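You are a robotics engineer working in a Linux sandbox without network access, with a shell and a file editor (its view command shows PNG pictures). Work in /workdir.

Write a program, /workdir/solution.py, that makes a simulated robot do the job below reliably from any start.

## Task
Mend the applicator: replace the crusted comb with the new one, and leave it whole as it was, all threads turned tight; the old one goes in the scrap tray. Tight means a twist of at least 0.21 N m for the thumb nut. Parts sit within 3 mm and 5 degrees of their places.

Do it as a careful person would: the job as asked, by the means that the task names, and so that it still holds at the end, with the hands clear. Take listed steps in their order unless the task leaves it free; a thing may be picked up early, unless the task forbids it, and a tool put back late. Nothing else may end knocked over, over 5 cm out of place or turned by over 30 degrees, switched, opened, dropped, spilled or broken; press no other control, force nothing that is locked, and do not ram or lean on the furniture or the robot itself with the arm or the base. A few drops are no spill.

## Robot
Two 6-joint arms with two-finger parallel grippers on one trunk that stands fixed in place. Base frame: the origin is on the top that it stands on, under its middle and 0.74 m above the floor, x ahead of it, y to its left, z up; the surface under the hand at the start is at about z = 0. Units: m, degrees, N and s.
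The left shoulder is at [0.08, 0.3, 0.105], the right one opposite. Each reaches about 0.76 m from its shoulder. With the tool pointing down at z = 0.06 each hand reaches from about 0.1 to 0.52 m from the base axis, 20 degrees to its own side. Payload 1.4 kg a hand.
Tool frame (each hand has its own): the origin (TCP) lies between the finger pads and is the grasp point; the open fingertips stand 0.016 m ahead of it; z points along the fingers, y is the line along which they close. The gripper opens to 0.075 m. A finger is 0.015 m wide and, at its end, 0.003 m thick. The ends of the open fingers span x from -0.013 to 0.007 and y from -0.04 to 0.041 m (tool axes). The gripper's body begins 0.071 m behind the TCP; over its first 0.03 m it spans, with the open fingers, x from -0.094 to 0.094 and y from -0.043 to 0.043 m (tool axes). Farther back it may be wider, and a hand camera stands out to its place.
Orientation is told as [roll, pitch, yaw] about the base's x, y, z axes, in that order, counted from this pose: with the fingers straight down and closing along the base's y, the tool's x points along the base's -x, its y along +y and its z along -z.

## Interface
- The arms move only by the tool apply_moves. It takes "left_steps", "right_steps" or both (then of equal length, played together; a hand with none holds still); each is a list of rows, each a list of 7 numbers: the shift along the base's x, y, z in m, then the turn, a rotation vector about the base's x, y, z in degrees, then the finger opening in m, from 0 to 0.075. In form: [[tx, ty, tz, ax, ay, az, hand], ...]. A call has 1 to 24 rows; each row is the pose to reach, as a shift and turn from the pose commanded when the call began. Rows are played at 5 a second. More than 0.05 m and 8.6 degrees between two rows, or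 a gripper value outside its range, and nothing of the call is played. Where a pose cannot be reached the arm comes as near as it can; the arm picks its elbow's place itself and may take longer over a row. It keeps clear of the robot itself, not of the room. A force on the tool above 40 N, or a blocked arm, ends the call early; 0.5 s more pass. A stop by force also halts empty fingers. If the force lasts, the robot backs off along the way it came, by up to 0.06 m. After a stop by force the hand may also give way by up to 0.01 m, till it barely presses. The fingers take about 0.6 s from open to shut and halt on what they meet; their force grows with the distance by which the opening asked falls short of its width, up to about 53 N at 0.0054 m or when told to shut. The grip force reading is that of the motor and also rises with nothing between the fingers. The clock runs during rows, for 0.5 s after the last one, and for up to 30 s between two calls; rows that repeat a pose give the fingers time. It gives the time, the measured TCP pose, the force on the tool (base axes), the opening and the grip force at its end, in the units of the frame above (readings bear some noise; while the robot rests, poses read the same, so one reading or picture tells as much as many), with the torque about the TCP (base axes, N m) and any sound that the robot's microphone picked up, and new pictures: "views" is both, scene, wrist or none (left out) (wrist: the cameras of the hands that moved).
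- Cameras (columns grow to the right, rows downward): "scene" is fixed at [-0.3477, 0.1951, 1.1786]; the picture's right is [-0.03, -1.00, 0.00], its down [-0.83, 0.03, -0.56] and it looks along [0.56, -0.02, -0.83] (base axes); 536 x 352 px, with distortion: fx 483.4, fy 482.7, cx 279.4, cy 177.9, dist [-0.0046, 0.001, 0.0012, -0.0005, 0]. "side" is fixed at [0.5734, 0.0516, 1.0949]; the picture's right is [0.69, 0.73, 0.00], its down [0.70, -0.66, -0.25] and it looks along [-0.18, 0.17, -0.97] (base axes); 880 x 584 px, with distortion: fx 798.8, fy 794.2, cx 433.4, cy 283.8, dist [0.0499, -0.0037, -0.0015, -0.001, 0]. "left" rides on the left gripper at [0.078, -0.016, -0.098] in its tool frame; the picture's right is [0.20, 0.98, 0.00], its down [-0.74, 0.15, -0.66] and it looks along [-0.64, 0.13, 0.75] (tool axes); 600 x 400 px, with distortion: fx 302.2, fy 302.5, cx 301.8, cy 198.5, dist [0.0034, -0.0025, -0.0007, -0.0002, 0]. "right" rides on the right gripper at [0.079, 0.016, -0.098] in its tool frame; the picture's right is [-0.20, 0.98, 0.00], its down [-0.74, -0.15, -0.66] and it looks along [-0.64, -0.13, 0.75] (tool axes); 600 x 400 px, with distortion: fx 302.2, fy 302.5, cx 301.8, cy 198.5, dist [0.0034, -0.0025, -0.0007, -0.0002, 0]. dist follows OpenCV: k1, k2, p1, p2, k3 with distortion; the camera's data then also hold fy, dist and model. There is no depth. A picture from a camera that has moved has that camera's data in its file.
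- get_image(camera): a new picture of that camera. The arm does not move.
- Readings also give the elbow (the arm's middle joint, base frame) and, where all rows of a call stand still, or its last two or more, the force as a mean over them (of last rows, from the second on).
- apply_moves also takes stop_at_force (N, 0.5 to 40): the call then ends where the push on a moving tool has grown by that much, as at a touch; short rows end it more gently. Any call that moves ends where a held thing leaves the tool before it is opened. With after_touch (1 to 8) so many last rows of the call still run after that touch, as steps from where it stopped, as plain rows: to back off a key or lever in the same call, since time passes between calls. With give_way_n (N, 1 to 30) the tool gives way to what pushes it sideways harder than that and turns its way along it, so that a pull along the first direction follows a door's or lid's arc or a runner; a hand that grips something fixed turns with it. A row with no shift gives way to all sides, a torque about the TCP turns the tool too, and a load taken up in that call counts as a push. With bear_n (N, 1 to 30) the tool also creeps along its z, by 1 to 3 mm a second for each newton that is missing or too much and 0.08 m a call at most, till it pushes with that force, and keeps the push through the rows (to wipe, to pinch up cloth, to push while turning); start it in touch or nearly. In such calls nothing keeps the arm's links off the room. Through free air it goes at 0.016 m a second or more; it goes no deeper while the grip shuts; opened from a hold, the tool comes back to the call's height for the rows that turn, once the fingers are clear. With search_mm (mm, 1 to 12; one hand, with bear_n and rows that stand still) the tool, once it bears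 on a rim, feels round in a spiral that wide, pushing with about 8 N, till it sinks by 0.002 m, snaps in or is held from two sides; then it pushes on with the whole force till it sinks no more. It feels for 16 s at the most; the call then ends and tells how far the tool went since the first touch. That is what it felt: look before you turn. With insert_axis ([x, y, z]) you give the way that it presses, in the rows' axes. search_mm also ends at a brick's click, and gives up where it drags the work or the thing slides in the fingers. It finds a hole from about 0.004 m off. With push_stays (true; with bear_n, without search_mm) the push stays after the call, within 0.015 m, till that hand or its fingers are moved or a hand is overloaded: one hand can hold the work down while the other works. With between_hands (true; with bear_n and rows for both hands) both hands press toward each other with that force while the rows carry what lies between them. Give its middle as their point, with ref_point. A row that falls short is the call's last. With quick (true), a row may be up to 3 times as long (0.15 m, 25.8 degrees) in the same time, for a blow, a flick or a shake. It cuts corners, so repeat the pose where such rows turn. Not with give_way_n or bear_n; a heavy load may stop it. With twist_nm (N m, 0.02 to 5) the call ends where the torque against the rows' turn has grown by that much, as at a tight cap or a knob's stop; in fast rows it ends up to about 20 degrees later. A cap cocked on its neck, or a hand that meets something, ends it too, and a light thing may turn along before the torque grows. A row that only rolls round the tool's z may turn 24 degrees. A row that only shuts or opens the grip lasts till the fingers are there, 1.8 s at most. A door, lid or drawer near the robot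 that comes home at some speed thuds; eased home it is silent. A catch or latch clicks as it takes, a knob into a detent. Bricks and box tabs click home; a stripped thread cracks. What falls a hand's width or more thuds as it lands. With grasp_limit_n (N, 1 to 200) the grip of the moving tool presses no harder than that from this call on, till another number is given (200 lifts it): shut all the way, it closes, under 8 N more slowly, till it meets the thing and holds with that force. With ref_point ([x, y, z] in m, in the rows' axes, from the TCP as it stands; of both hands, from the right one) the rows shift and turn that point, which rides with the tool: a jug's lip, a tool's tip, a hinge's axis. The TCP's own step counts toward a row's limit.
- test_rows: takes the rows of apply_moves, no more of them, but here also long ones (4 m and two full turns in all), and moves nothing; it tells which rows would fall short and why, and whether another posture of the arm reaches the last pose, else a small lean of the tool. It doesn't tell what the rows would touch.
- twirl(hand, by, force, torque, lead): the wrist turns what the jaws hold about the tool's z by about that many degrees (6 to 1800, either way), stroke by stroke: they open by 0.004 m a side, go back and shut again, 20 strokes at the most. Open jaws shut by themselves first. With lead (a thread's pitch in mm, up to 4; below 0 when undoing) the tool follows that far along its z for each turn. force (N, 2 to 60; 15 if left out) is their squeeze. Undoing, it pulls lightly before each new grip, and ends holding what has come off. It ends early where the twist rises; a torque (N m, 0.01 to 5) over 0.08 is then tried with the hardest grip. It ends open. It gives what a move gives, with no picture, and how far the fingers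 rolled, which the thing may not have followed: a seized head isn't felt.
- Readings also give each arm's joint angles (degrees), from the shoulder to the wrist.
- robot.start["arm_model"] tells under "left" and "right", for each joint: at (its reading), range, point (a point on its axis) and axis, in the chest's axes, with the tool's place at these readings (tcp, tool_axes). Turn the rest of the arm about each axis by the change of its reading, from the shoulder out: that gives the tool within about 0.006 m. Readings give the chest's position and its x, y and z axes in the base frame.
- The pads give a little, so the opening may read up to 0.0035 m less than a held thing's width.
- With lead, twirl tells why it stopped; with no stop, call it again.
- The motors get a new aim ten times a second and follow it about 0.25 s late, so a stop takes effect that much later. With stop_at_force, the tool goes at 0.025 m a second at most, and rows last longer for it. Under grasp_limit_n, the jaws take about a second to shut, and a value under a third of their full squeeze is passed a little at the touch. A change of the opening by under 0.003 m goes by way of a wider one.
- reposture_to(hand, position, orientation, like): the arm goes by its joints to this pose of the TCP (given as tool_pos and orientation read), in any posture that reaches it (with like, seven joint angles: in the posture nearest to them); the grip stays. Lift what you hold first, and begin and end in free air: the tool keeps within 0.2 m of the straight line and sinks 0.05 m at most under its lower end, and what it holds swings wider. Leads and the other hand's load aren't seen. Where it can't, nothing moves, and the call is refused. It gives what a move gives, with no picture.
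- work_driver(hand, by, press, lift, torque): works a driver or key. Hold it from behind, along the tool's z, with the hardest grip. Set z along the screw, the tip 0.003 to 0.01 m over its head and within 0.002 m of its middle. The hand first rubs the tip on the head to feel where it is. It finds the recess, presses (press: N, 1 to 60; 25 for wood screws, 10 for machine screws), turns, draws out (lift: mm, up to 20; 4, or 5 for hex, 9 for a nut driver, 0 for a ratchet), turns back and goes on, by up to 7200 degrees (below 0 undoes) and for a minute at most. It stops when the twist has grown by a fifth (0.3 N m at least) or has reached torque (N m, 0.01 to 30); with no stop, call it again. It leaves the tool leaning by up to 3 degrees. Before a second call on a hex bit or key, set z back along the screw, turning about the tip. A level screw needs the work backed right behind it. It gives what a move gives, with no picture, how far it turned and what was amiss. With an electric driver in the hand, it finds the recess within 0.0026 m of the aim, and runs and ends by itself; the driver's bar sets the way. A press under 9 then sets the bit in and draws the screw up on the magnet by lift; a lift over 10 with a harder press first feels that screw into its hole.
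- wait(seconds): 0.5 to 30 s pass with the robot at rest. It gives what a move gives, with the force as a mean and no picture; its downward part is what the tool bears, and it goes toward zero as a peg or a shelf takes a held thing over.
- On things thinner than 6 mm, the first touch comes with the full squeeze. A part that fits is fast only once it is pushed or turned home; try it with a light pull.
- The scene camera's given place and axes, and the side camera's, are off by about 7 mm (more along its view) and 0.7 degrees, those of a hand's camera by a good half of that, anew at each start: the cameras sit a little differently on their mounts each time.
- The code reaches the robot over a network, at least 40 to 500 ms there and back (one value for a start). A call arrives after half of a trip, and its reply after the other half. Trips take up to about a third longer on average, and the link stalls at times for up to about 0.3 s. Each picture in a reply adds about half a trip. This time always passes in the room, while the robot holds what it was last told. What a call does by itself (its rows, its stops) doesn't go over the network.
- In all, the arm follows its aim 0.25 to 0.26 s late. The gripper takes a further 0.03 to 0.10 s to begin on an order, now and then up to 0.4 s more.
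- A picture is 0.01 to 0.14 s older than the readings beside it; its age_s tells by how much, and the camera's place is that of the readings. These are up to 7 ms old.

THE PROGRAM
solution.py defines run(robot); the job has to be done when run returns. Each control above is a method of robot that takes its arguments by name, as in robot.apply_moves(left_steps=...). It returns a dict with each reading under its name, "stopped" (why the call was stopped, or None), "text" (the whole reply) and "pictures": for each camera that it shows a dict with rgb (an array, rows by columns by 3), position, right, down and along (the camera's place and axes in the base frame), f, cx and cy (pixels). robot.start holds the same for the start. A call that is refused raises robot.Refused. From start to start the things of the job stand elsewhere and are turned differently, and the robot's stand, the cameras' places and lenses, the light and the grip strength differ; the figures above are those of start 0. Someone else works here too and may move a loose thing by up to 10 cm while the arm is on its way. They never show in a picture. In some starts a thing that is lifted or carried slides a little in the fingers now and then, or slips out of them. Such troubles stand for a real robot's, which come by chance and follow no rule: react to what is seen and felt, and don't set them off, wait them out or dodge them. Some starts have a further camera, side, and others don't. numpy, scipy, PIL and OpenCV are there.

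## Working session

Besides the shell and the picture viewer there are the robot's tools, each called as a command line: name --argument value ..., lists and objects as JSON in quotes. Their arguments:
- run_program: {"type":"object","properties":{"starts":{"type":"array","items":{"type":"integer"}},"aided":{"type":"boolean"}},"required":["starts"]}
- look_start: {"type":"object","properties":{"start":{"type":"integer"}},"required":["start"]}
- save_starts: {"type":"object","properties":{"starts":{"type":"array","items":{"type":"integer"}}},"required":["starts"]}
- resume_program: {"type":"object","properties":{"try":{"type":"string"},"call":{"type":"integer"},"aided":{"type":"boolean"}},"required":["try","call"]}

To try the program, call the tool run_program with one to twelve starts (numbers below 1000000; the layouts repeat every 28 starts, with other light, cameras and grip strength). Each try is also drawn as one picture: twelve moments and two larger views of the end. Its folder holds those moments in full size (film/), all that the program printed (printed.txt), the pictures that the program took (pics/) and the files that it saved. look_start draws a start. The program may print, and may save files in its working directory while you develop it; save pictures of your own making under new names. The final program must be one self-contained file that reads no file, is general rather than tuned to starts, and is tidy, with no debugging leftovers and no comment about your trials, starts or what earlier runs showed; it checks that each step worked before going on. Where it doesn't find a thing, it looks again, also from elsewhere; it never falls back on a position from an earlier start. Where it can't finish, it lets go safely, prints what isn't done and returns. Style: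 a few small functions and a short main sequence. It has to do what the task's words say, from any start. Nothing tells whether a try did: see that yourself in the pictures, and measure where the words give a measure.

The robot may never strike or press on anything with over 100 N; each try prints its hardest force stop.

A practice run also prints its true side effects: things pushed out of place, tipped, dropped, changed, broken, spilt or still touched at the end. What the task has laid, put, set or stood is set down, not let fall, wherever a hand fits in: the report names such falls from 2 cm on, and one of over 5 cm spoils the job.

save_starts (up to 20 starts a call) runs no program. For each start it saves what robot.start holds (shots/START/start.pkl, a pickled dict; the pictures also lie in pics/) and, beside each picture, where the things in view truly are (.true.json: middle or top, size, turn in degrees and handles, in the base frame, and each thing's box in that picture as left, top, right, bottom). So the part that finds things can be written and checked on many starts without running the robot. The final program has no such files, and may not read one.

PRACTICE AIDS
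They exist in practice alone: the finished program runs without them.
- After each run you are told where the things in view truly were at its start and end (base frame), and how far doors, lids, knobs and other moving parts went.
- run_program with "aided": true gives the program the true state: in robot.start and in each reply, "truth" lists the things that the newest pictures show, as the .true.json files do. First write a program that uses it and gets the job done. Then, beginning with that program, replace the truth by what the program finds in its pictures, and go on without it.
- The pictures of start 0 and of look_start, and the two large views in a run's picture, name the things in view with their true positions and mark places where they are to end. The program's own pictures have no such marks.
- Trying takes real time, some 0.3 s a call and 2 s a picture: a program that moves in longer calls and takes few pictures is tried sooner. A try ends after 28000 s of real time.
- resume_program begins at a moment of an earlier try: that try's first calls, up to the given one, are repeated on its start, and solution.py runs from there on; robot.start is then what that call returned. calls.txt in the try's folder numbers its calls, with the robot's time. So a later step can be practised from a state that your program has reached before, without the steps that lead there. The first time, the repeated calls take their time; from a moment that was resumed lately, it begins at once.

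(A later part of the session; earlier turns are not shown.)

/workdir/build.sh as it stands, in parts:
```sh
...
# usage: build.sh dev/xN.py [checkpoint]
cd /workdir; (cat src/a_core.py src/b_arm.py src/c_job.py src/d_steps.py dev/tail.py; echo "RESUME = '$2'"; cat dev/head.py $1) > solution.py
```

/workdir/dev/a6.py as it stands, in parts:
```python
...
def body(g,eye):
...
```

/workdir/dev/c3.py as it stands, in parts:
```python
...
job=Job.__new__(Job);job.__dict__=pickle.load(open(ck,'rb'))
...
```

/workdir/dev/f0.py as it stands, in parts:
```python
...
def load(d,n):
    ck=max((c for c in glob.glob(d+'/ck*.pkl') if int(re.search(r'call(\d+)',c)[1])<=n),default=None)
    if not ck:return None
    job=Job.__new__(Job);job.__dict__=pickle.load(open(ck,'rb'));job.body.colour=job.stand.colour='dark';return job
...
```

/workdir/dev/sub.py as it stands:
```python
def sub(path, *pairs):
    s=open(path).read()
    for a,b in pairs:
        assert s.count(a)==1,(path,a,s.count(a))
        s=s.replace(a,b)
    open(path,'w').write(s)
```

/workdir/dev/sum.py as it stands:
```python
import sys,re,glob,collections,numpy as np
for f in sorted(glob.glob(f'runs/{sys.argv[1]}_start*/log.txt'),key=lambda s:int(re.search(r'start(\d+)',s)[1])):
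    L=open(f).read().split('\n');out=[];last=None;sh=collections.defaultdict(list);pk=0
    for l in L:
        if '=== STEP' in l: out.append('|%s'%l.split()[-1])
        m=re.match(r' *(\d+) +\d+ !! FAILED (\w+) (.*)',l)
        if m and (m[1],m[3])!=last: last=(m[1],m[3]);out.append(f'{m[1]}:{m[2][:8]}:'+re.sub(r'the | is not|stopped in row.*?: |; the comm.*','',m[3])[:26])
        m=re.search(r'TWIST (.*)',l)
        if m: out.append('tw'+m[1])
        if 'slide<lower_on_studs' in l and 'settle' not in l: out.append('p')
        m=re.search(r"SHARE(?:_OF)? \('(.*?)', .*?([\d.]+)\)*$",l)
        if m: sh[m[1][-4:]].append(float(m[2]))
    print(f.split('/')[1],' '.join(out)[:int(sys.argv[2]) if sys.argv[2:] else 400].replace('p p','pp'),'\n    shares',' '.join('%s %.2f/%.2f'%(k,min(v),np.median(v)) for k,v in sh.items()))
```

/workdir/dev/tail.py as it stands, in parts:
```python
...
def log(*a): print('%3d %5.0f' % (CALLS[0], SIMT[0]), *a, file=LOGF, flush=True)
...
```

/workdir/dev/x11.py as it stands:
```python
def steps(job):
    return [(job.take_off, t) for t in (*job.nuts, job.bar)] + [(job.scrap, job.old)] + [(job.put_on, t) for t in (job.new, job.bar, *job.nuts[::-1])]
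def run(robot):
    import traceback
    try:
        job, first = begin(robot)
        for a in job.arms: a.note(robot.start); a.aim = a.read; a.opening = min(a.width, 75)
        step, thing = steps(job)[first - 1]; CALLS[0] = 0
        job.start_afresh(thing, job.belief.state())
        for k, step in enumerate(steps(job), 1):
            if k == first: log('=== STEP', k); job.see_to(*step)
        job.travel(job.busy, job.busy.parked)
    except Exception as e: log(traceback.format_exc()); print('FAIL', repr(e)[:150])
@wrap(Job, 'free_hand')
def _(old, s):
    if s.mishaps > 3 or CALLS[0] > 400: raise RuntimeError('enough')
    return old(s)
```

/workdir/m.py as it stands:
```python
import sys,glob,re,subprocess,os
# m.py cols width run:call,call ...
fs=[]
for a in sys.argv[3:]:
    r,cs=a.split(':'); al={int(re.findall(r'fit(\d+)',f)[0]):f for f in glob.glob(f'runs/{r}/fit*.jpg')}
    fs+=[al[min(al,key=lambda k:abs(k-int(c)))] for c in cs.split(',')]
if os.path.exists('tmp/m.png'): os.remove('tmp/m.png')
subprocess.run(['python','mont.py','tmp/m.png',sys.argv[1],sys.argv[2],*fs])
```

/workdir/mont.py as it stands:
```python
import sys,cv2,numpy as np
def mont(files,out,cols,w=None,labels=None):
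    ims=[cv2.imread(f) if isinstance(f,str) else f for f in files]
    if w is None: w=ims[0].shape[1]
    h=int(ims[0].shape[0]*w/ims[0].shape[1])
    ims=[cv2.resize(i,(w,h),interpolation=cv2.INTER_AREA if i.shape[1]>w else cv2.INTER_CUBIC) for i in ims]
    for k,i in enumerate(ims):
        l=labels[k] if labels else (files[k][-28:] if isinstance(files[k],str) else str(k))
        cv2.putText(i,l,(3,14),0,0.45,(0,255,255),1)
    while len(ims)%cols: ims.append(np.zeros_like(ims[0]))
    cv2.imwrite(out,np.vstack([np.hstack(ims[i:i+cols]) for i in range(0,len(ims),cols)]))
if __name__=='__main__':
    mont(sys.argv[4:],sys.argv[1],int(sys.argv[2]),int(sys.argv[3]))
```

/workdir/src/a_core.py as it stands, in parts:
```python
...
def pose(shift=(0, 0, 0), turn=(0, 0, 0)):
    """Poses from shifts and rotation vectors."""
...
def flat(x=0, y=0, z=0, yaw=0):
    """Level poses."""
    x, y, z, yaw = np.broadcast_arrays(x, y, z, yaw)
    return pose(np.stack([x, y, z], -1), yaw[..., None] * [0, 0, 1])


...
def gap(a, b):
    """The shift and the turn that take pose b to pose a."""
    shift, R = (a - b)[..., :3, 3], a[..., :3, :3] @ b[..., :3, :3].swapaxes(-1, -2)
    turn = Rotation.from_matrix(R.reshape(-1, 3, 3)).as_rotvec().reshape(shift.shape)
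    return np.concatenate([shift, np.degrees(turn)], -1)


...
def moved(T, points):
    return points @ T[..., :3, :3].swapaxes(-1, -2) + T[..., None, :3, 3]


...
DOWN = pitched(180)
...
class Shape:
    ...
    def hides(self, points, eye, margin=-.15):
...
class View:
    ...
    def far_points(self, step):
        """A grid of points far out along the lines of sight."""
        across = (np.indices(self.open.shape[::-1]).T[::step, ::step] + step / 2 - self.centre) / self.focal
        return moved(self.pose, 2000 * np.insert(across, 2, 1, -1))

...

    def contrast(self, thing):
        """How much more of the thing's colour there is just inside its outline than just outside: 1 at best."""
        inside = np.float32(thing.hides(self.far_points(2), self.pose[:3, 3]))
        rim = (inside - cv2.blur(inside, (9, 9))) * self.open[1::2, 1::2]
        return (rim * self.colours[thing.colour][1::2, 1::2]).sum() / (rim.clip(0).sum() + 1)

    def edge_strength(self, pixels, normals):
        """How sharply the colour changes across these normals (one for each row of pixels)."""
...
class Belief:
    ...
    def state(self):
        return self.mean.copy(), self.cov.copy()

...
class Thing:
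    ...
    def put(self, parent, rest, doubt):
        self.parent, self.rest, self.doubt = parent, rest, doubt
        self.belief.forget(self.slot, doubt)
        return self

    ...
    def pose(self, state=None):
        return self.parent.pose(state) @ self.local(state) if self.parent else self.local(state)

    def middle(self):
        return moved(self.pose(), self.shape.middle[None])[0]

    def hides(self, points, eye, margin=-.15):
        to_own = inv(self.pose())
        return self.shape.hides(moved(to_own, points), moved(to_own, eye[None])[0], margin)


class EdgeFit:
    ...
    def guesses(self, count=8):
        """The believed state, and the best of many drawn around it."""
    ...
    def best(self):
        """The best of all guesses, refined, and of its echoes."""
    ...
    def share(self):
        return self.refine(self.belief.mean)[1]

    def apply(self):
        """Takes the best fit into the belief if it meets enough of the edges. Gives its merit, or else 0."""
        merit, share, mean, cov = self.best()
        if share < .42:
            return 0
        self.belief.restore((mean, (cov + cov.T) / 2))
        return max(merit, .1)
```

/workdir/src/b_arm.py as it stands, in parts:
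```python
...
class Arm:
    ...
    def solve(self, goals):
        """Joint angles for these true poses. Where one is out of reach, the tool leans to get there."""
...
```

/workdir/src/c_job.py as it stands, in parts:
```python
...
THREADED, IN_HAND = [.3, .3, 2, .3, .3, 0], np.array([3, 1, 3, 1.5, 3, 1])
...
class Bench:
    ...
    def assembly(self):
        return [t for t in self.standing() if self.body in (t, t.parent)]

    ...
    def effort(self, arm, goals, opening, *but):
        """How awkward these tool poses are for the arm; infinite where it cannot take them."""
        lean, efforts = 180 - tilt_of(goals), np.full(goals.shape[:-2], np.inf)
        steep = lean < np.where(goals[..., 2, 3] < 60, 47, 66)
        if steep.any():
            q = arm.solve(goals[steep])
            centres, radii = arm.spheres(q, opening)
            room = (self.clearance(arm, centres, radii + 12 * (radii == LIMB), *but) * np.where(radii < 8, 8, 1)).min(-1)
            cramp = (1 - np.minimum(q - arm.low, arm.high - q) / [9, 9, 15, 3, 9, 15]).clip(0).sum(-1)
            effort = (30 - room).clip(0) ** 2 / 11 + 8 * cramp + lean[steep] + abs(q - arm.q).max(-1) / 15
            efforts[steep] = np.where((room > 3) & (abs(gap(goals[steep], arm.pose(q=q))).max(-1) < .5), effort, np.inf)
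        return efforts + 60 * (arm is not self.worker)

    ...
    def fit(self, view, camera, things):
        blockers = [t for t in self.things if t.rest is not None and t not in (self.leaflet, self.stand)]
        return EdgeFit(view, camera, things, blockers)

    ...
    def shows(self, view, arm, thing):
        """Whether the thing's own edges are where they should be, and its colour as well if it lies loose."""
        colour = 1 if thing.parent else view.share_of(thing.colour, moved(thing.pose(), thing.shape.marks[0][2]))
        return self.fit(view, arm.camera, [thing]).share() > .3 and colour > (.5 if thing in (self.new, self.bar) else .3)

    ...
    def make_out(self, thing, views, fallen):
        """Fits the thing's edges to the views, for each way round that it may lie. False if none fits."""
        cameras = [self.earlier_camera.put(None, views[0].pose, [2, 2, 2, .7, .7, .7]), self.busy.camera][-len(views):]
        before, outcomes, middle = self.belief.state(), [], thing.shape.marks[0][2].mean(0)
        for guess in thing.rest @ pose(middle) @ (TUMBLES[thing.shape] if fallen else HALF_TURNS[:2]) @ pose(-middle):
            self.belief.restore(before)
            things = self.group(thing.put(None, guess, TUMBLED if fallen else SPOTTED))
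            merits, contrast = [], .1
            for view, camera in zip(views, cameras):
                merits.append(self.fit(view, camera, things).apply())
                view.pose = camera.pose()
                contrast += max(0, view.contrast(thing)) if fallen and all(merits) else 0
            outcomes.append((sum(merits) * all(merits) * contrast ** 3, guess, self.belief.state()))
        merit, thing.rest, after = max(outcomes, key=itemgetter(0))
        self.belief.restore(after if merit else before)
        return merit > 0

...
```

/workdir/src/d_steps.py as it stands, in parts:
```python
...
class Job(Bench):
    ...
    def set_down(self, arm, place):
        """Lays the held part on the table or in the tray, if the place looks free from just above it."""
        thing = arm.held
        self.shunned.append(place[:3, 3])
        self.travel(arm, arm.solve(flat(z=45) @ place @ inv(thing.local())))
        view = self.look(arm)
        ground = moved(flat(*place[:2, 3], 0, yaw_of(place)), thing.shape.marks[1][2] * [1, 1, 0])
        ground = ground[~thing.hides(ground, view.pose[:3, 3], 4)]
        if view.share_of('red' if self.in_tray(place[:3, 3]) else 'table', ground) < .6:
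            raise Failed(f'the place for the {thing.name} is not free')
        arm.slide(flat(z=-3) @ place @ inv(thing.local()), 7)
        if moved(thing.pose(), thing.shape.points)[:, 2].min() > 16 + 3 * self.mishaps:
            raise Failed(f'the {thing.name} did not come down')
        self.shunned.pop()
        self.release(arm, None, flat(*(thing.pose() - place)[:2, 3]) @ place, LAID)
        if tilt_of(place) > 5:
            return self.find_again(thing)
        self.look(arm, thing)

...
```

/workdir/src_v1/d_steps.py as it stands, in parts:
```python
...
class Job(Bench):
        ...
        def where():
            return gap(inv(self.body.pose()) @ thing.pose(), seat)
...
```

```bash
cd /workdir; ls runs | grep 032; ls runs/032_start121 runs/032_start124 2>&1 | head -20; cat tmp/h5.txt; ls -la tmp/guesses.pkl; free -m; df -h /workdir /tmp | cat; python dev/sum.py 032 600 | grep -v shares
```

```text
032_start121
032_start122
032_start123
032_start124
032_start125
032_start126
032_start127
032_start128
032_start129
032_start130
032_start131
032_start132
runs/032_start121:
ck01_call098.pkl
ck02_call148.pkl
ck03_call199.pkl
ck04_call220.pkl
fit000.jpg
fit002.jpg
fit007.jpg
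fit010.jpg
fit014.jpg
fit081.jpg
fit083.jpg
fit085.jpg
fit089.jpg
fit091.jpg
fit095.jpg
fit101.jpg
fit103.jpg
fit105.jpg
fit142.jpg
               total        used        free      shared  buff/cache   available
Mem:            3984         825        2349          13        1060        3159
Swap:              0           0           0
Filesystem      Size  Used Avail Use% Mounted on
/dev/vda        252G   19G   63G  23% /
/dev/vda        252G   19G   63G  23% /
032_start121 |1 |2 |3 |4 
032_start122 |1 |2 |3 |4 |5 p |6 p |7 pp pp pp tw0.47 |8 p tw0.47 
032_start123 |1 |2 |3 |4 |5 p |6 p |7 p tw0.42 |8 p tw0.48 
032_start124 |1 |2 |3 |4 
032_start125 |1 |2 |3 |4 
032_start126 |1 |2 |3 |4 
032_start127 |1 |2 |3 |4 |5 171:reach_fo:new comb where it was 
032_start128 |1 |2 |3 |4 |5 
032_start129 |1 |2 |3 |4 |5 170:reach_fo:new comb where it was 
032_start130 |1 |2 |3 |4 |5 p |6 p |7 p tw0.54 |8 p 402:screw_do:there is no room to turn f tw0.46 
032_start131 |1 |2 |3 |4 |5 p |6 pp p |7 p tw0.43 |8 378:reach_fo:first nut where it was p tw0.48 
032_start132 |1 |2 |3 |4 |5 pp |6 ls: cannot access 'tmp/guesses.pkl': No such file or directory
```

```bash
cd /workdir; ps aux | grep python | cut -c1-200; for s in 121 124 125 126 127 128 129 132; do echo == $s; tail -n 3 runs/032_start$s/log.txt | cut -c1-220; ls -la --time-style=full-iso runs/032_start$s/log.txt; done; ls runs/032_start121 | tail -5; dmesg 2>/dev/null | tail -5
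```

```text
agent     6732  0.0  0.0   4320  2668 ?        S    04:33   0:00 grep python
== 121
236   338 l slide<set_down<f 7 at [293.  582.1  30.1] err [ 0.8  1.   5.6  0.3 -0.1  0. ] F [2.4, 0.1, 5.2] Mz -0.05 w 9.2 53.0 j [59.7 89.4 35.7]   
237   339 l grip<release<set_down 1 at [293.  581.8  30.3] err [ 0.8  0.7  5.8  0.3 -0.1  0.1] F [-0.3, -1.2, 0.8] Mz 0.02 w 24.5 0.0 j [59.8 89.4 35.8]   
238   341 l release<set_down<f 5 at [292.  580.8  74.2] err [-0.7 -0.8 -6.1 -0.3  0.3  0. ] F [0.1, -1.8, -1.2] Mz -0.02 w 24.5 0.1 j [69.4 89.4 35.8]   
-rw-r--r-- 1 agent agent 38478 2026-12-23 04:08:12.804536150 +0000 runs/032_start121/log.txt
== 124
178   346    SHARE ('crusted comb', np.float64(0.79))
180   351 l travel<inspect<scrap 14 at [198.6 428.  171.1] err [ 0.5  0.2 -3.9 -0.1  0.5  0.6] F [-0.8, 0.8, -1.3] Mz 0.04 w 74.5 0.2 j [ 85.4  87.5 -47.8]   
181   351    fit fingers 1 n 174 merit 77 share 0.74 change [-0. -0.  0.  0. -0. -0.] local [ 0.4 -1.4  3.3 -0.   0.1  0.4] off [ 0.1  0.5 -0.1  1.5  2.5  0.4] 10.7s
-rw-r--r-- 1 agent agent 32441 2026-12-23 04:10:19.824540793 +0000 runs/032_start124/log.txt
== 125
170   310 l grip<take<f 1 at [348.8 197.5  80.1] err [-0.6  0.2  1.2  0.2 -0.3 -0.2] F [-1.1, 0.0, 0.0] Mz 0.02 w 9.5 50.2 j [ 64.5  89.8 -60.8]   
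171   312 l slide<take<f 6 at [348.5 197.4 119.8] err [-0.2 -0.1 -5.4  0.2  0.3 -0.1] F [0.2, 0.2, -2.3] Mz 0.02 w 9.5 50.0 j [ 73.8  89.8 -60.8]   
172   312    fit crusted comb 1 n 155 merit 88 share 0.80 change [ 0.1 -0.3  0.3 -0.   0.1  0. ] local [ -0.3 -28.8  25.4   0.3  -0.   -0.2] off [ 0.   0.2  0.2  1.   0.6 -2.1] 25.4s
-rw-r--r-- 1 agent agent 31523 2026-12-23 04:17:00.256555428 +0000 runs/032_start125/log.txt
== 126
190   344    fit fingers 1 n 174 merit 107 share 0.92 change [-0.  0. -0.  0. -0.  0.] local [ 1.8  0.6  3.6  0.2 -0.2 -0.4] off [ 0.   0.4 -0.  -1.7  0.8  0.1] 0.0s
190   344    fit scrap tray 1 n 148 merit 106 share 0.89 change [ 2.1  4.6 -0.1 -0.   0.5  0. ] local [548.7 329.4   0.    0.2  -0.   45.7] off [ 0.   0.4 -0.  -1.7  0.7  0.2] 34.3s
190   344    SHARE_OF ('red', 36, np.float64(0.68))
-rw-r--r-- 1 agent agent 34704 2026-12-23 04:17:00.244555428 +0000 runs/032_start126/log.txt
== 127
183   303    fit fingers 1 n 174 merit 100 share 0.87 change [-0. -0. -0. -0. -0. -0.] local [3.6 2.5 0.7 0.2 0.3 0.2] off [-0.1  0.2  0.4  1.8  0.  -2.7] 0.0s
183   303    fit applicator 2 n 0 merit -inf share 0.00 change [0. 0. 0. 0. 0. 0.] local [ 370.9  124.8   -0.    -0.1   -0.2 -134.4] off [-0.1  0.2  0.4  1.8  0.  -2.7] 0.0s
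183   303    SPOT ('new comb', 2, np.float64(0.92), array([ 307.1,  406.2,    1.3,    6.5,  -16.3, -140.2]))
-rw-r--r-- 1 agent agent 33959 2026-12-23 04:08:10.360536061 +0000 runs/032_start127/log.txt
== 128
171   298 > take new comb
172   299 l grip<take<f 1 at [ 92.6 -98.3  24.9] err [ 0.6  0.1  0.8 -0.1 -0.2  0. ] F [-0.1, 0.3, 1.7] Mz 0.02 w 9.3 56.8 j [55.7 90.  -1.1]   
173   301 l slide<take<f 7 at [113.4 -97.2  60.9] err [ 0.8  1.1 -8.9  1.  -0.2  0.1] F [-0.2, 0.1, -2.0] Mz 0.02 w 9.3 56.4 j [64.9 90.  -3.7]   
-rw-r--r-- 1 agent agent 32329 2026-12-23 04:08:13.492536176 +0000 runs/032_start128/log.txt
== 129
188   356 l travel<recognise<f 16 at [119.1  61.3 178.4] err [ 0.5  0.6 -0.7 -0.2 -0.6 -0.3] F [2.5, -2.2, 1.9] Mz -0.07 w 75.0 0.0 j [85.6 90.7 34.4]   
189   356    fit fingers 1 n 174 merit 100 share 0.88 change [-0.  0.  0. -0. -0. -0.] local [ 3.7  5.7 -0.9 -0.2 -0.1 -0.2] off [ 0.  -0.   0.3 -1.4 -0.5 -0.4] 21.5s
189   356    fit applicator 2 n 447 merit 174 share 0.69 change [ 0.3 -1.2  1.4  0.1 -0.1 -0.1] local [ 366.7  129.5   -0.    -0.1   -0.2 -134.6] off [ 0.  -0.   0.3 -1.4 -0.5 -0.4] 3.1s
-rw-r--r-- 1 agent agent 34737 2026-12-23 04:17:02.260555502 +0000 runs/032_start129/log.txt
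== 132
202   356 > plan clamp bar
203   356    TEST  row 10 (row 10: the arm would meet the robot's body; short by 0.009 m and 1.0 degrees; no clear posture reaches the last p
204   356    TEST  row 10 (row 10: the arm would meet the robot's body; short by 0.008 m and 5.0 degrees; no clear posture reaches the last p
-rw-r--r-- 1 agent agent 38186 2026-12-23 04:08:13.648536181 +0000 runs/032_start132/log.txt
fit235.jpg
log.txt
pics
printed.txt
solution.py
```

```bash
cd /workdir; pkill -f dev/h5.py; cat dev/fake.py; /usr/bin/env time -v python dev/fake.py 1 2>&1 | grep -i -E "maximum res|elapsed"; python - <<'E'
import resource
import cv2, numpy
from scipy.spatial.distance import cdist
from scipy.spatial.transform import Rotation
print(resource.getrusage(0).ru_maxrss/1e3)
E
```

```text
# kinematic stand-in for the robot: shows start pictures only
import pickle,sys,os,time
src=open('solution.py').read();os.makedirs('tmp/fake'+sys.argv[1],exist_ok=True)
start=pickle.load(open(f'shots/{sys.argv[1]}/start.pkl','rb'));os.chdir('tmp/fake'+sys.argv[1]);exec(src)
class Fake:
    class Refused(Exception):pass
    def __init__(s):
        s.start=start;s.arms={h:Arm(s,h,Belief()) for h in('left','right')};s.rep={k:v for k,v in start.items() if k not in('arm_model','pictures')}
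    def apply_moves(s,**k):
        for h,a in s.arms.items():
            if h+'_steps' in k:
                rows=np.array(k[h+'_steps']);assert len(rows)<=24;r=rows[-1];T=pose(a.aim[:3,3]+r[:3]*1000,r[3:6])@pose(-a.aim[:3,3])@a.aim;a.aim=T;q=a.solve(T);T=a.reading(q)
                s.rep={**s.rep,h+'_tool_pos':T[:3,3]/1000,h+'_orientation':Rotation.from_matrix((T@DOWN)[:3,:3]).as_euler('xyz',degrees=True),h+'_opening':r[6],h+'_joint angles':np.insert(q,2,0),'t':s.rep['t']+.2*len(rows)+.7}
        return s.rep
    def test_rows(s,**k):return {'text':''}
    def get_image(s,camera):return {'pictures':start['pictures']}
import json
th={}
for c in start['pictures']: th.update({t['name']:t for t in json.load(open(f'../../shots/{sys.argv[1]}/pics/000_{c}.true.json'))['things']})
def tp(n):return flat(*(1000*np.array(th[n]['centre'][:2])),0,th[n]['yaw'])
def find(s,t,views=()):
    t.put(None,tp({'applicator':'clamp bar'}.get(t.name,t.name))@flat(y=6*(t.shape is COMB)),SPOTTED);s.travel(*s.viewpoint(t),WIDE)
Bench.find=find;Bench.look=lambda s,a,t=None:s.frames[a];View.share_of=lambda *a:1;Job.twist=lambda *a:1;Job.screw_down=lambda s,a,n:s.tight.append(n);Bench.holds=staticmethod(lambda a,t:True)
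t=time.time()
try:run(Fake())
finally:print(time.time()-t)
78.9
```

```bash
cd /workdir; cat l3.sh; ./l3.sh 032_start130 385 430 170; echo; ./l3.sh 032_start131 372 392 170; echo; ./l3.sh 032_start127 164 176 170;  ./l3.sh 032_start129 164 176 170
```

```text
#!/bin/bash
# l3.sh run from to width
awk -v a=$2 -v b=$3 '$1+0>=a && $1+0<=b' /workdir/runs/$1/log.txt | sed 's/np.float..//g; s/array//g; s/  */ /g; s/^ //; s/\[ /[/g; s/ \]/]/g; s/,//g; s/<f / /; s/<f</</' | cut -d' ' -f1,3- | grep -v "fingers 1\|^[0-9]* >\|settle\|FAILED take_off\|FAILED put_on\|FAILED scrap\|FAILED find_again\| TEST \|SHARE\|fit applicator\|travel<recog\|travel<survey\|free_hand [0-9]" | grep "^[0-9]" | cut -c1-${4:-140}
386 l grip<take 1 at [249.2 172.7 20.4] err [0.1 -0.2 -0. 0.3 0.2 0.1] F [-0.2 0.1 1.6] Mz -0.02 w 28.2 57.0 j [54.9 90.6 83.] 
387 l slide<take 6 at [247.4 173.1 60.9] err [-1.8 0.4 -4.3 0.3 0.7 0.] F [0.7 0.4 -2.2] Mz -0.01 w 28.2 57.4 j [65.5 90.6 83.1] 
388 fit first nut 1 n 62 merit 43 share 0.62 change [-0.3 0.1 0.3 0. -0.1 -0.] local [-0.4 0.1 20.7 0.1 0.4 -119.9] off [-0. -0.1 0.3 -4.5 -0.5 2.8] 0.2s
389 l travel<lower_on_studs 21 at [393.8 199.8 117.9] err [0.1 -1.5 -1. 0.2 -0.6 0.3] F [-2.5 1.1 -2.2] Mz 0.07 w 28.2 56.8 j [81.7 91.2 -68.9] 
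390 fit first nut 1 n 62 merit 36 share 0.60 change [0. 0.1 -0.2 0.1 -0.3 -0.] local [-0.3 0.2 20.4 0.4 0.3 -119.9] off [-0. -0.1 0.3 -4.5 -0.5 2.8] 0.2s
395 fit first nut 1 n 62 merit 40 share 0.62 change [-0.1 -0.1 0.3 0.1 -0. 0.] local [-0.4 0.1 20.7 0.4 0.4 -119.9] off [-0. -0.2 0.3 -4.5 -0.5 2.9] 0.2s
396 l slide<lower_on_studs 1 at [416.1 176.5 114.1] err [-0.3 -1.9 1.3 0. 0.2 -0.1] F [-5.4 2.3 -3.7] Mz -0.04 w 28.2 56.6 j [86. 91.1 -67.6] 
397 l slide<press<lower_on_studs 9 at [416.7 179.4 100.9] err [0.3 0.9 5.2 0.5 0.3 0.] F [2.2 -0.7 3.2] Mz 0.0 w 28.2 57.3 j [83.1 91.6 -67.7] 
398 fit first nut 1 n 61 merit 36 share 0.61 change [0.1 -0.1 -0.1 0.1 -0.4 -0.] local [-0.3 -0. 20.6 1. 0.3 -119.9] off [-0. -0.1 0.3 -4.5 -0.5 2.9] 0.2s
399 l slide<press<lower_on_studs 1 at [416.2 179.1 101.] err [-0.4 0.9 6.3 0. 0. 0.] F [3.3 -2.2 5.1] Mz 0.02 w 28.2 57.0 j [82.5 91.6 -67.6] 
400 fit first nut 1 n 62 merit 36 share 0.59 change [-0. 0.1 -0. 0. -0.1 -0.] local [-0.4 0.1 20.6 1.1 0.2 -119.9] off [-0. -0.1 0.3 -4.5 -0.5 2.9] 0.2s
401 l grip<release<put_on 1 at [415.9 179. 100.4] err [-0.6 0.8 5.7 0.1 0.1 0.] F [0.2 -0.3 1.4] Mz -0.01 w 38.1 0.0 j [82.5 91.7 -67.6] 
402 l release<put_on 5 at [415.3 178.1 149.5] err [-0.3 -0.6 -0.6 0.2 0.6 -0.] F [-4.7 2.7 -4.1] Mz -0.03 w 38.1 0.2 j [86.7 92.3 -67.3] 
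402 !! FAILED screw_down there is no room to turn the first nut
407 SPOT ('first nut' 1 (0.89) ([416.9 167.9 99.3 6.9 -22.8 -79.3]))
411 SPOT ('first nut' 2 (0.86) ([418.8 174.4 86.8 -20.1 11.1 83.]))
415 SPOT ('first nut' 2 (0.88) ([419.4 179.8 87.8 -6.2 0.7 87.8]))
416 FIND_AGAIN ('first nut' ([416.8 178.6 89.3]) 'tilt' (0.0) 2 [])
417 l travel<reach_for 2 at [415.2 181.3 152.3] err [-1.6 2.6 1.7 -0.5 0.6 0.6] F [-5.7 1.4 -4.8] Mz 0.03 w 38.0 0.0 j [86.7 89.6 105.2] 
427 l wind_back<stroke<screw_down 3 at [416.1 178.4 97.8] err [-0.6 0. -1.8 0.2 0.4 0.1] F [2.0 -0.3 0.7] Mz 0.0 w 38.0 0.0 j [78.9 91.2 105.7] 
428 l stroke<screw_down 3 at [416.8 179.6 97.1] err [0.1 1.1 -2.6 0.2 -0.1 0.2] F [-1.7 0.1 -0.6] Mz 0.0 w 29.1 28.4 j [78. 91.2 105.6] 
429 l resists<<genexpr><stroke 2 at [416.9 179.8 97.2] err [0.1 1.3 -2. -0.1 -0.1 0.6] F [-7.1 0.9 -1.3] Mz 0.08 w 29.1 27.5 j [82. 91. 60.2] 
430 l resists<<genexpr><stroke 2 at [417.9 179.6 97.9] err [1.1 1. -0.9 -0.3 -0.7 0.6] F [4.9 -2.2 0.3] Mz 0.06 w 28.8 27.7 j [85.2 90.7 17.5] 

373 === STEP 8
377 l travel<reach_for 12 at [353.1 287.4 73.2] err [-0.2 0.4 2.7 -0. -0.1 -0.2] F [0.5 -0.1 1.3] Mz 0.01 w 43.1 0.0 j [66.2 89.3 37.5] 
378 fit first nut 1 n 103 merit -24 share 0.01 change [-0.4 0.3 -0. -0. -0. -0.] local [353.4 287.3 0. 0. 0. -152.3] off [-0. -0. 0.6 -1.4 0.5 1.3] 0.2s
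378 !! FAILED reach_for the first nut is not where it was
383 SPOT ('first nut' 1 (1.0) ([401.8 348.3 0.  0.  0.  -53.4]))
387 SPOT ('first nut' 2 (1.0) ([401.5 348.6 0.  0.  0.  139.9]))
391 SPOT ('first nut' 2 (1.0) ([399.9 347.6 0.  -0.  -0.  -160.9]))
391 FIND_AGAIN ('first nut' ([397.3 349.3 8.9]) 'tilt' (0.0) 0.2 [])

167 l travel<reach_for 11 at [289.1 290.1 72.9] err [1.5 -0.1 -1.2 0.1 0.5 -0.1] F [4.3 1.4 1.3] Mz -0.05 w 23.5 0.0 j [62. 90. 36.1] 
168 fit new comb 1 n 264 merit 94 share 0.62 change [0.5 28. -0.6 -0.4 -0.1 -0.5] local [270.7 343.5 0. -0. 0.1 -141.3] off [-0.1 0.2 0.3 1.8 0. -2.3] 0.7s
171 fit new comb 1 n 306 merit -46 share 0.13 change [6.4 10.6 0.4 -0.2 -0. -0.5] local [259.2 347.6 0. -0.1 0.1 -140.8] off [-0.1 0.2 0.3 1.8 0. -2.3] 0.7s
171 !! FAILED reach_for the new comb is not where it was
176 SPOT ('new comb' 1 (0.84) ([312.1 405.6 -7.8 2.2 0.5 -140.3]))
164 fit scrap tray 1 n 176 merit 80 share 0.64 change [1.1 3.4 -1.9 -0.7 0.6 0.3] local [582.2 368.4 0. 0.2 0. 45.7] off [0. -0.1 0.4 -1.3 -0.5 -0.3] 0.4s
165 fit crusted comb 1 n 394 merit 191 share 0.74 change [2.2 -2.3 2.1 0.5 -0.2 -0.] local [572. 368.9 4. 0. 0. 45.4] off [0. -0.1 0.3 -1.3 -0.5 -0.4] 0.4s
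165 === STEP 5
169 l travel<reach_for 19 at [169.3 -47.2 71.6] err [-0.7 -0.7 -2.3 0.4 0.3 -0.5] F [1.0 -5.6 1.0] Mz 0.04 w 24.1 0.1 j [71.5 90.4 -50.8] 
170 fit new comb 1 n 215 merit 121 share 0.83 change [-3.2 -0.3 -6.3 0.8 -0.8 0.4] local [134.1 -46.2 0. -0.1 0. -128.2] off [0. -0.1 0.3 -1.4 -0.5 -0.4] 0.6s
170 !! FAILED reach_for the new comb is not where it was
175 SPOT ('new comb' 1 (0.82) ([129.7 -46.3 15.4 15.6 4.5 -120.6]))
```

```bash
cd /workdir; grep -h "SHARE_OF ('orange'" runs/032*/log.txt | awk '{print $NF}' | sed 's/np.float..(//; s/))//' | sort -n | tr '\n' ' '; echo; for c in dark grey brass; do grep -h "SHARE_OF ('$c'" runs/032*/log.txt | awk '{print $NF}' | sed 's/np.float..(//; s/))//' | sort -n | head -20| tr '\n' ' '; echo; done; grep -h "^170" runs/032_start129/log.txt | cut -c1-150; cat dev/c3.py; python m.py 1 900 032_start129:170
```

```text
0.4 0.67 0.74 0.74 0.76 0.8 0.81 0.82 0.84 0.85 0.85 0.86 0.86 0.87 0.87 0.89 0.89 0.9 0.9 0.92 0.93 0.94 0.94 0.94 0.96 0.96 0.96 0.96 0.96 0.96 0.97 0.97 0.98 0.99 1.0 1.0 1.0 1.0 1.0 1.0 1.0 1.0 1.0 1.0 1.0 1.0 1.0 1.0 1.0 1.0 1.0 1.0 
0.65 0.9 0.91 0.92 0.92 0.93 0.93 0.93 0.93 0.93 0.93 0.93 0.94 0.94 0.95 0.95 0.95 0.95 0.95 0.96 
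0.59 0.62 0.66 0.71 0.72 0.73 0.74 0.75 0.81 0.84 0.9 0.9 0.93 0.93 0.93 0.94 0.96 0.99 
0.99 1.0 1.0 1.0 1.0 1.0 1.0 1.0 1.0 1.0 1.0 1.0 1.0 1.0 1.0 1.0 1.0 1.0 1.0 1.0 
170   318    fit new comb 1 n 215 merit 121 share 0.83 change [-3.2 -0.3 -6.3  0.8 -0.8  0.4] local [ 134.1  -46.2    0.    -0.1    0.  -128.2] off [ 
170   318    SHARE_OF ('orange', 36, np.float64(0.4))
170   318    SHARE ('new comb', np.float64(0.84))
170   318 !! FAILED reach_for the new comb is not where it was
170   318 !! FAILED put_on the new comb is not where it was
170   318 > free_hand
import sys,glob,os
os.makedirs('tmp/x',exist_ok=True);src=open('solution.py').read();ck=os.path.abspath(glob.glob(sys.argv[1])[0]);os.chdir('tmp/x');exec(src)
job=Job.__new__(Job);job.__dict__=pickle.load(open(ck,'rb'))
exec(sys.stdin.read())
```

View /workdir/tmp/m.png

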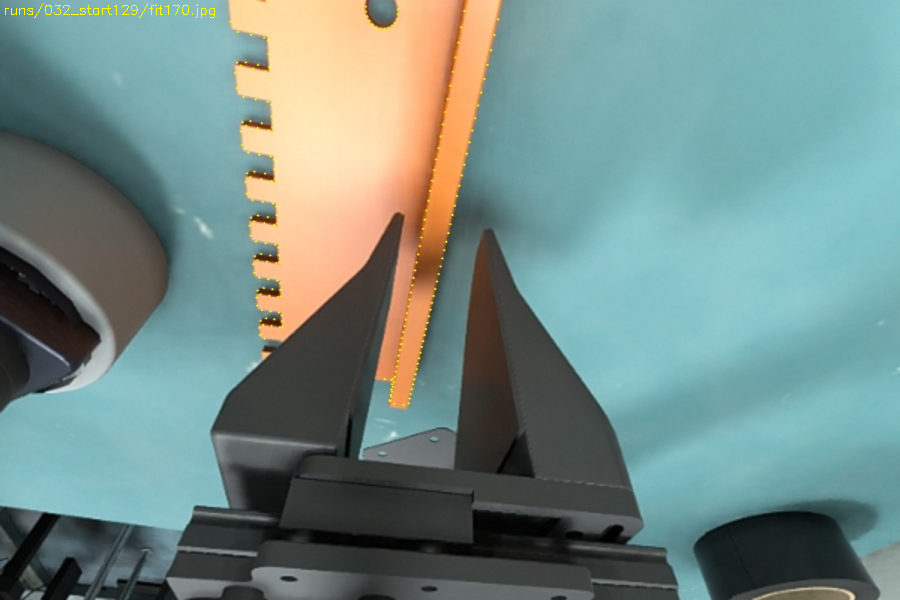

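```bash
cd /workdir; python - <<'E'
import glob,re
out=[]
for f in sorted(glob.glob('runs/02[6-9]*/log.txt')+glob.glob('runs/03*/log.txt')):
    L=open(f).read().split('\n')
    for a,b,c in zip(L,L[1:],L[2:]):
        if 'SHARE_OF' in a and ' SHARE (' in b:
            x=float(re.findall(r'\(([\d.]+)\)\)',a)[0]);y=float(re.findall(r'\(?([\d.]+)\)+$',b)[0]);out.append((x+y,x,y,b.split("'")[1],f[5:-8],a.split()[0],'FAIL' in c))
for o in sorted(out)[:32]:print(o[1:])
print(len(out))
E
python dev/c3.py 'runs/032_start130/ck08*' <<'E'
arm=job.worker;nut=job.nuts[0];nut.put(job.body,nut.seat,THREADED)
yaws=np.arange(0,360,15)
G=job.body.pose()@flat(nut.seat[0,3],0,100,yaws)@DOWN
print(arm.low,arm.high,job.belief.mean[arm.offsets],job.belief.mean[arm.slop])
q=arm.solve(G)
for y,qq,g,e in zip(yaws,q,gap(G,arm.pose(q=q)),job.effort(arm,G,40,*job.assembly())):
    if y%45==0:print(y,qq,g,e)
E
```

```text
(0.11, 0.49, 'second nut', '029_start117', '249', True)
(0.25, 0.46, 'clamp bar', '029_start117', '1384', True)
(0.05, 0.67, 'second nut', '029_start117', '270', True)
(0.41, 0.48, 'clamp bar', '029_start117', '2050', True)
(0.47, 0.48, 'clamp bar', '029_start117', '2324', True)
(0.53, 0.46, 'clamp bar', '029_start117', '858', False)
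(0.5, 0.55, 'clamp bar', '029_start117', '860', True)
(0.54, 0.54, 'crusted comb', '029_start108', '623', False)
(0.64, 0.49, 'crusted comb', '029_start108', '821', False)
(0.68, 0.45, 'clamp bar', '029_start117', '673', False)
(0.68, 0.46, 'clamp bar', '029_start117', '2156', False)
(0.7, 0.47, 'crusted comb', '029_start108', '752', False)
(0.65, 0.53, 'crusted comb', '029_start108', '703', False)
(0.73, 0.46, 'crusted comb', '029_start108', '697', False)
(0.68, 0.52, 'crusted comb', '029_start108', '871', False)
(0.62, 0.6, 'crusted comb', '032_start128', '161', False)
(0.72, 0.51, 'crusted comb', '029_start108', '516', False)
(0.72, 0.51, 'crusted comb', '029_start108', '867', False)
(0.4, 0.84, 'new comb', '032_start129', '170', True)
(0.8, 0.44, 'crusted comb', '029_start108', '384', False)
(0.79, 0.47, 'crusted comb', '029_start108', '498', False)
(0.66, 0.63, 'crusted comb', '032_start132', '164', False)
(0.8, 0.5, 'crusted comb', '029_start108', '693', False)
(0.77, 0.56, 'crusted comb', '029_start108', '749', False)
(0.61, 0.73, 'scrap tray', '032_start128', '160', False)
(0.61, 0.74, 'scrap tray', '032_start132', '163', False)
(0.86, 0.49, 'crusted comb', '029_start108', '863', False)
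(0.93, 0.42, 'new comb', '029_start118', '697', False)
(0.65, 0.71, 'clamp bar', '032_start121', '220', False)
(0.65, 0.71, 'crusted comb', '029_start118', '559', False)
(0.84, 0.52, 'crusted comb', '029_start108', '817', False)
(0.59, 0.78, 'crusted comb', '032_start123', '182', False)
455
[-145.  -85.   28.  -86.    5. -112.] [170. 115. 165.  86. 175. 112.] [-0.  -0.1  0.3 -4.5 -0.5  2.8] [-1.1  1.9  0.8  0.2 -0.2  0.5]
0 [  25.6   24.    82.4   77.8   92.4 -112. ] [ 0.   0.1 -0.  -1.5  0.7 -0.1] inf
45 [ 24.7  32.3  69.7  82.3  90.9 -67.9] [ 0. -0.  0.  0.  0.  0.] 3.53781847297986
90 [ 21.5  38.7  59.4  86.   90.9 -26.2] [ 0.  -0.   0.   0.1  0.3  0. ] 8.799016642961222
135 [17.  38.9 58.9 86.  90.8 14.4] [ 0.  -0.   0.   0.2  0.7 -0. ] inf
180 [13.4 33.9 67.1 83.6 90.6 55.7] [ 0.  0.  0.  0.  0. -0.] 6.511481398069543
225 [12.5 25.5 79.9 79.1 90.5 99.9] [ 0. -0. -0. -0. -0.  0.] 9.51901595530926
270 [ -7.9  29.6 111.5  52.6  17.4 112. ] [ 1.  -7.   0.  72.6 10.   4.7] inf
315 [  45.    36.6  109.9   61.   175.  -112. ] [  3.9   3.9   0.  -60.1  60.   -3.8] inf
```

```bash
cd /workdir; python - <<'E'
exec(open('dev/sub.py').read())
sub('src/c_job.py',
("""        return self.fit(view, arm.camera, [thing]).share() > .3 and colour > (.5 if thing in (self.new, self.bar) else .3)""",
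 """        return self.fit(view, arm.camera, [thing]).share() > max(.3, .9 - colour)"""),
("""            effort = (30 - room).clip(0) ** 2 / 11 + 8 * cramp + lean[steep] + abs(q - arm.q).max(-1) / 15
            efforts[steep] = np.where((room > 3) & (abs(gap(goals[steep], arm.pose(q=q))).max(-1) < .5), effort, np.inf)""",
"""            miss = norm(gap(goals[steep], arm.pose(q=q)) / [.5, .5, .5, 3.5, 3.5, 1], axis=-1)
            effort = (30 - room).clip(0) ** 2 / 11 + 8 * cramp + 90 * miss + lean[steep] + abs(q - arm.q).max(-1) / 15
            efforts[steep] = np.where((room > 3) & (miss < 1), effort, np.inf)"""))
sub('dev/fake.py',("finally:print(time.time()-t)","finally:import resource;print(round(time.time()-t),'s',resource.getrusage(0).ru_maxrss//1000,'MB')"))
E
./build.sh dev/x2.py; bash dev/fakes.sh 1 5; nohup python dev/h5.py > tmp/h5.txt 2>&1 &
sleep 3; echo
```

```text
15 s 380 MB start 1: set_downs 4 right 0 
19 s 368 MB start 5: set_downs 5 right 11 
```

```bash
cd /workdir; for i in $(seq 1 57); do if pgrep -f dev/h5.py >/dev/null; then sleep 10; else break; fi; done; cat tmp/h5.txt | tail; ls -la tmp/guesses.pkl
```

```text
ls: cannot access 'tmp/guesses.pkl': No such file or directory
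```

```bash
cd /workdir; for i in $(seq 1 57); do if pgrep -f dev/h5.py >/dev/null; then sleep 10; else break; fi; done; cat > dev/h6.py <<'E'
import pickle,numpy as np,itertools
G=pickle.load(open('/workdir/tmp/guesses.pkl','rb'))
def good(r,tilt):return all(r['m']) and r['e']<22 and abs(r['t']-tilt)<14
print('oracle misses',[i for i,d,n,tilt,l,o in G if not any(good(r,tilt) for r in o)])
def test(name,f):
    bad=[]
    for i,d,n,tilt,l,o in G:
        if any(good(r,tilt) for r in o):
            r=max(o,key=lambda r:all(r['m'])*f(r))
            if not good(r,tilt):bad.append(i)
    print(name,bad)
for a,b,c in itertools.product((0,1,3),(0,2,4),(0,1)):
    test((a,b,c),lambda r:sum(r['m'])*(.1+sum(np.clip(r['c2'],0,9)))**a*(.1+sum(np.clip(r['l'],0,9)))**b*np.exp(c*min(0,r['low']+4)/10))
E
python dev/h6.py
```

```text
oracle misses [3, 18, 19, 29, 39, 40, 57, 76, 89]
(0, 0, 0) [38, 61, 75, 90]
(0, 0, 1) [38, 61]
(0, 2, 0) [0, 7, 30, 32, 38, 56, 59, 60, 61, 64, 65, 66, 74, 90]
(0, 2, 1) [0, 7, 30, 32, 38, 56, 59, 60, 61, 64, 66, 74, 90]
(0, 4, 0) [0, 2, 4, 6, 7, 9, 30, 32, 38, 51, 56, 58, 59, 60, 61, 63, 64, 65, 66, 74, 88, 90]
(0, 4, 1) [0, 2, 4, 6, 7, 9, 30, 32, 38, 51, 56, 58, 59, 60, 61, 63, 64, 65, 66, 74, 88, 90]
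(1, 0, 0) [38, 61]
(1, 0, 1) [38, 61]
(1, 2, 0) [0, 30, 32, 38, 51, 56, 59, 60, 61, 63, 64, 74, 90]
(1, 2, 1) [0, 30, 32, 38, 51, 56, 59, 60, 61, 63, 64, 74, 90]
(1, 4, 0) [0, 2, 4, 6, 7, 9, 30, 32, 38, 51, 56, 58, 59, 60, 61, 63, 64, 65, 66, 74, 88, 90]
(1, 4, 1) [0, 2, 4, 6, 7, 9, 30, 32, 38, 51, 56, 58, 59, 60, 61, 63, 64, 66, 74, 88, 90]
(3, 0, 0) [0, 22, 38, 51, 61, 63, 70]
(3, 0, 1) [0, 22, 38, 51, 61, 63]
(3, 2, 0) [0, 32, 38, 51, 56, 58, 59, 61, 63, 64, 70, 74]
(3, 2, 1) [0, 32, 38, 51, 56, 58, 59, 61, 63, 64, 74]
(3, 4, 0) [0, 4, 7, 30, 32, 38, 51, 56, 58, 59, 60, 61, 63, 64, 70, 74, 81, 82, 90]
(3, 4, 1) [0, 4, 7, 30, 32, 38, 51, 56, 58, 59, 60, 61, 63, 64, 74, 81, 82, 90]
```

```bash
cd /workdir; cat > dev/h6.py <<'E'
import pickle,numpy as np,itertools
G=pickle.load(open('/workdir/tmp/guesses.pkl','rb'))
def good(r,tilt):return all(r['m']) and r['e']<22 and abs(r['t']-tilt)<14
def test(name,f):
    M=[]
    for i,d,n,tilt,l,o in G:
        g=[f(r) for r in o if good(r,tilt)];b=[f(r) for r in o if all(r['m']) and (r['e']>30 or abs(r['t']-tilt)>25)]
        if g and b:M.append((round(float(np.log(max(g)/max(b))),2),i))
    print(name,sorted(M)[:9])
for a,c,p in itertools.product((0,1),(0,1),(0,1)):
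    test((a,c,p),lambda r:sum(r['m'])*(.1+sum(np.clip(r['c2'],0,9)))**a*np.exp(c*min(0,r['low']+4)/10+p*min(0,r['pen']+4)/10))
for i in (38,39,40,61,76,3,18,19,29,57,89):
    _,d,n,tilt,l,o=G[i];print(i,d,n,tilt,round(l,2),[(round(sum(r['m'])),round(r['t']),round(r['e']),round(r['low'])) for r in sorted(o,key=lambda r:-sum(r['m'])*all(r['m']))[:4]])
E
python dev/h6.py
```

```text
(0, 0, 0) [(-0.1, 61), (-0.06, 75), (-0.04, 38), (0.0, 30), (-0.0, 90), (0.15, 60), (0.16, 32), (0.25, 88), (0.26, 43)]
(0, 0, 1) [(-0.1, 61), (-0.06, 75), (-0.04, 38), (0.0, 30), (-0.0, 90), (0.15, 60), (0.16, 32), (0.22, 65), (0.23, 56)]
(0, 1, 0) [(-0.1, 61), (-0.04, 38), (0.15, 60), (0.25, 88), (0.26, 43), (0.27, 0), (0.29, 21), (0.29, 44), (0.31, 42)]
(0, 1, 1) [(-0.1, 61), (-0.04, 38), (0.15, 60), (0.23, 56), (0.25, 88), (0.26, 43), (0.26, 66), (0.27, 0), (0.28, 64)]
(1, 0, 0) [(-0.21, 61), (0.06, 38), (0.14, 51), (0.22, 0), (0.22, 63), (0.27, 43), (0.28, 44), (0.28, 60), (0.29, 58)]
(1, 0, 1) [(-0.21, 61), (0.06, 38), (0.14, 51), (0.22, 0), (0.22, 63), (0.23, 56), (0.27, 43), (0.28, 44), (0.28, 59)]
(1, 1, 0) [(-0.21, 61), (0.06, 38), (0.14, 51), (0.22, 0), (0.22, 63), (0.27, 43), (0.28, 44), (0.28, 60), (0.29, 58)]
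(1, 1, 1) [(-0.21, 61), (0.06, 38), (0.14, 51), (0.22, 0), (0.22, 63), (0.23, 56), (0.27, 43), (0.28, 44), (0.28, 59)]
38 025_start104 second nut 78 0.87 [(93, 105, 8, 74), (89, 75, 3, 73), (86, 75, 4, 73), (75, 104, 19, 79)]
39 025_start104 second nut 78 0.87 [(91, 63, 2, 72), (0, 8, 3, 75), (0, 26, 5, 74), (0, 34, 4, 74)]
40 025_start104 second nut 78 0.87 [(83, 64, 2, 73), (0, 14, 2, 77), (0, 33, 4, 77), (0, 19, 4, 77)]
61 021_start12 crusted comb 166 0.77 [(246, 14, 16, -2), (223, 167, 16, -3), (166, 154, 19, -8), (130, 158, 12, -23)]
76 021_start8 crusted comb 152 0.79 [(241, 136, 27, 15), (149, 44, 45, 20), (140, 17, 23, 6), (116, 144, 31, 4)]
3 029_start108 crusted comb 170 0.56 [(149, 53, 46, -58), (113, 169, 57, 1), (110, 168, 55, -2), (105, 52, 52, -48)]
18 029_start117 clamp bar 90 0.52 [(183, 90, 27, 61), (39, 26, 36, 52), (28, 12, 33, 83), (70, 71, 30, 56)]
19 029_start117 clamp bar 90 0.43 [(35, 22, 70, -13), (34, 67, 69, -21), (48, 70, 77, -16), (25, 31, 70, -33)]
29 030_start118 new comb 90 0.64 [(0, 15, 13, -3), (83, 3, 25, 18), (0, 165, 16, -10), (89, 171, 32, 2)]
57 021_start12 crusted comb 166 0.44 [(99, 165, 26, 9), (82, 16, 30, -4), (113, 8, 13, -2), (0, 4, 16, 3)]
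89 031_start118 new comb 90 0.46 [(0, 17, 203, 5), (0, 17, 194, 8), (0, 163, 202, 14), (47, 156, 193, -19)]
```

```bash
cd /workdir; python - <<'E'
exec(open('dev/sub.py').read())
sub('src/a_core.py',
('''    def contrast(self, thing):
        """How much more of the thing's colour there is just inside its outline than just outside: 1 at best."""
        inside = np.float32(thing.hides(self.far_points(2), self.pose[:3, 3]))
        rim = (inside - cv2.blur(inside, (9, 9))) * self.open[1::2, 1::2]
        return (rim * self.colours[thing.colour][1::2, 1::2]).sum() / (rim.clip(0).sum() + 1)

''',''))
sub('src/c_job.py',
('''            merits, contrast = [], .1
            for view, camera in zip(views, cameras):
                merits.append(self.fit(view, camera, things).apply())
                view.pose = camera.pose()
                contrast += max(0, view.contrast(thing)) if fallen and all(merits) else 0
            outcomes.append((sum(merits) * all(merits) * contrast ** 3, guess, self.belief.state()))
''','''            merits = [self.fit(view, camera, things).apply() for view, camera in zip(views, cameras)]
            sunk = max(4, -thing.points()[:, 2].min())
            outcomes.append((sum(merits) * all(merits) * np.exp(-sunk / 10), guess, self.belief.state()))
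'''))
sub('src/a_core.py',
('''    def middle(self):
''','''    def points(self):
        return moved(self.pose(), self.shape.points)

    def middle(self):
'''))
s=open('src/d_steps.py').read().replace('moved(thing.pose(), thing.shape.points)','thing.points()');open('src/d_steps.py','w').write(s)
E
grep -n "points()" src/*.py; ./build.sh dev/x11.py $(ls $PWD/runs/029_start117/ck06*); grep -n "INJECTED" runs/029_start1{17,20,14,12,08}/log.txt
```

```text
src/c_job.py:258:            sunk = max(4, -thing.points()[:, 2].min())
src/d_steps.py:115:        if thing.points()[:, 2].min() > 16 + 3 * self.mishaps:
src/d_steps.py:339:        if choice or not self.in_tray(thing.points()):
src/d_steps.py:343:        return self.in_tray(thing.points())
runs/029_start117/log.txt:136: 80   163 INJECTED DROP first nut 1 12
runs/029_start117/log.txt:316:205   466 INJECTED DROP second nut 11 14
runs/029_start117/log.txt:527:329   821 INJECTED DROP clamp bar 7 20
runs/029_start117/log.txt:662:410   947 INJECTED DROP clamp bar 7 15
runs/029_start120/log.txt:100: 59   109 INJECTED DROP first nut 5 14
runs/029_start114/log.txt:71: 29    48 INJECTED DROP new comb 14 16
runs/029_start114/log.txt:218:146   279 INJECTED DROP second nut 7 12
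runs/029_start112/log.txt:300:195   314 INJECTED DROP new comb 17 24
runs/029_start108/log.txt:254:168   321 INJECTED DROP crusted comb 10 24
```

resume_program --try "029_start117" --call 413

```text
start 117: the program ran to its end; ended at 1412 s after 238 calls; force stops 2, the hardest at 43 N; side effects: none; picture: runs/033_start117/film.png
truly, at the start (base frame, m): new comb middle [0.24, -0.178, 0.011], turned -149.0 degrees; clamp bar middle [0.32, 0.2, 0.066], turned -90.0 degrees; thumb nut middle [0.32, 0.27, 0.081], turned -90.0 degrees; thumb nut middle [0.32, 0.13, 0.081], turned -90.0 degrees; crusted comb middle [0.314, 0.2, 0.066], turned -90.0 degrees; comb scrap top [0.305, 0.52, 0.004], turned -90.0 degrees; applicator leaflet middle [0.594, 0.14, 0.133], turned -98.0 degrees; scrap tray middle [0.305, 0.52, 0.015], turned -90.0 degrees; duct tape middle [0.67, -0.3, 0.024], turned -90.0 degrees
truly, at the end (base frame, m): new comb middle [0.315, 0.201, 0.066], turned -90.0 degrees; clamp bar middle [0.321, 0.201, 0.066], turned 90.0 degrees; thumb nut middle [0.212, 0.265, 0.009], turned -6.0 degrees; thumb nut middle [0.275, -0.041, 0.009], turned 34.0 degrees; crusted comb middle [0.311, 0.521, 0.015], turned 90.0 degrees; comb scrap top [0.305, 0.52, 0.004], turned -90.0 degrees; scrap tray middle [0.305, 0.52, 0.015], turned -90.0 degrees
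```

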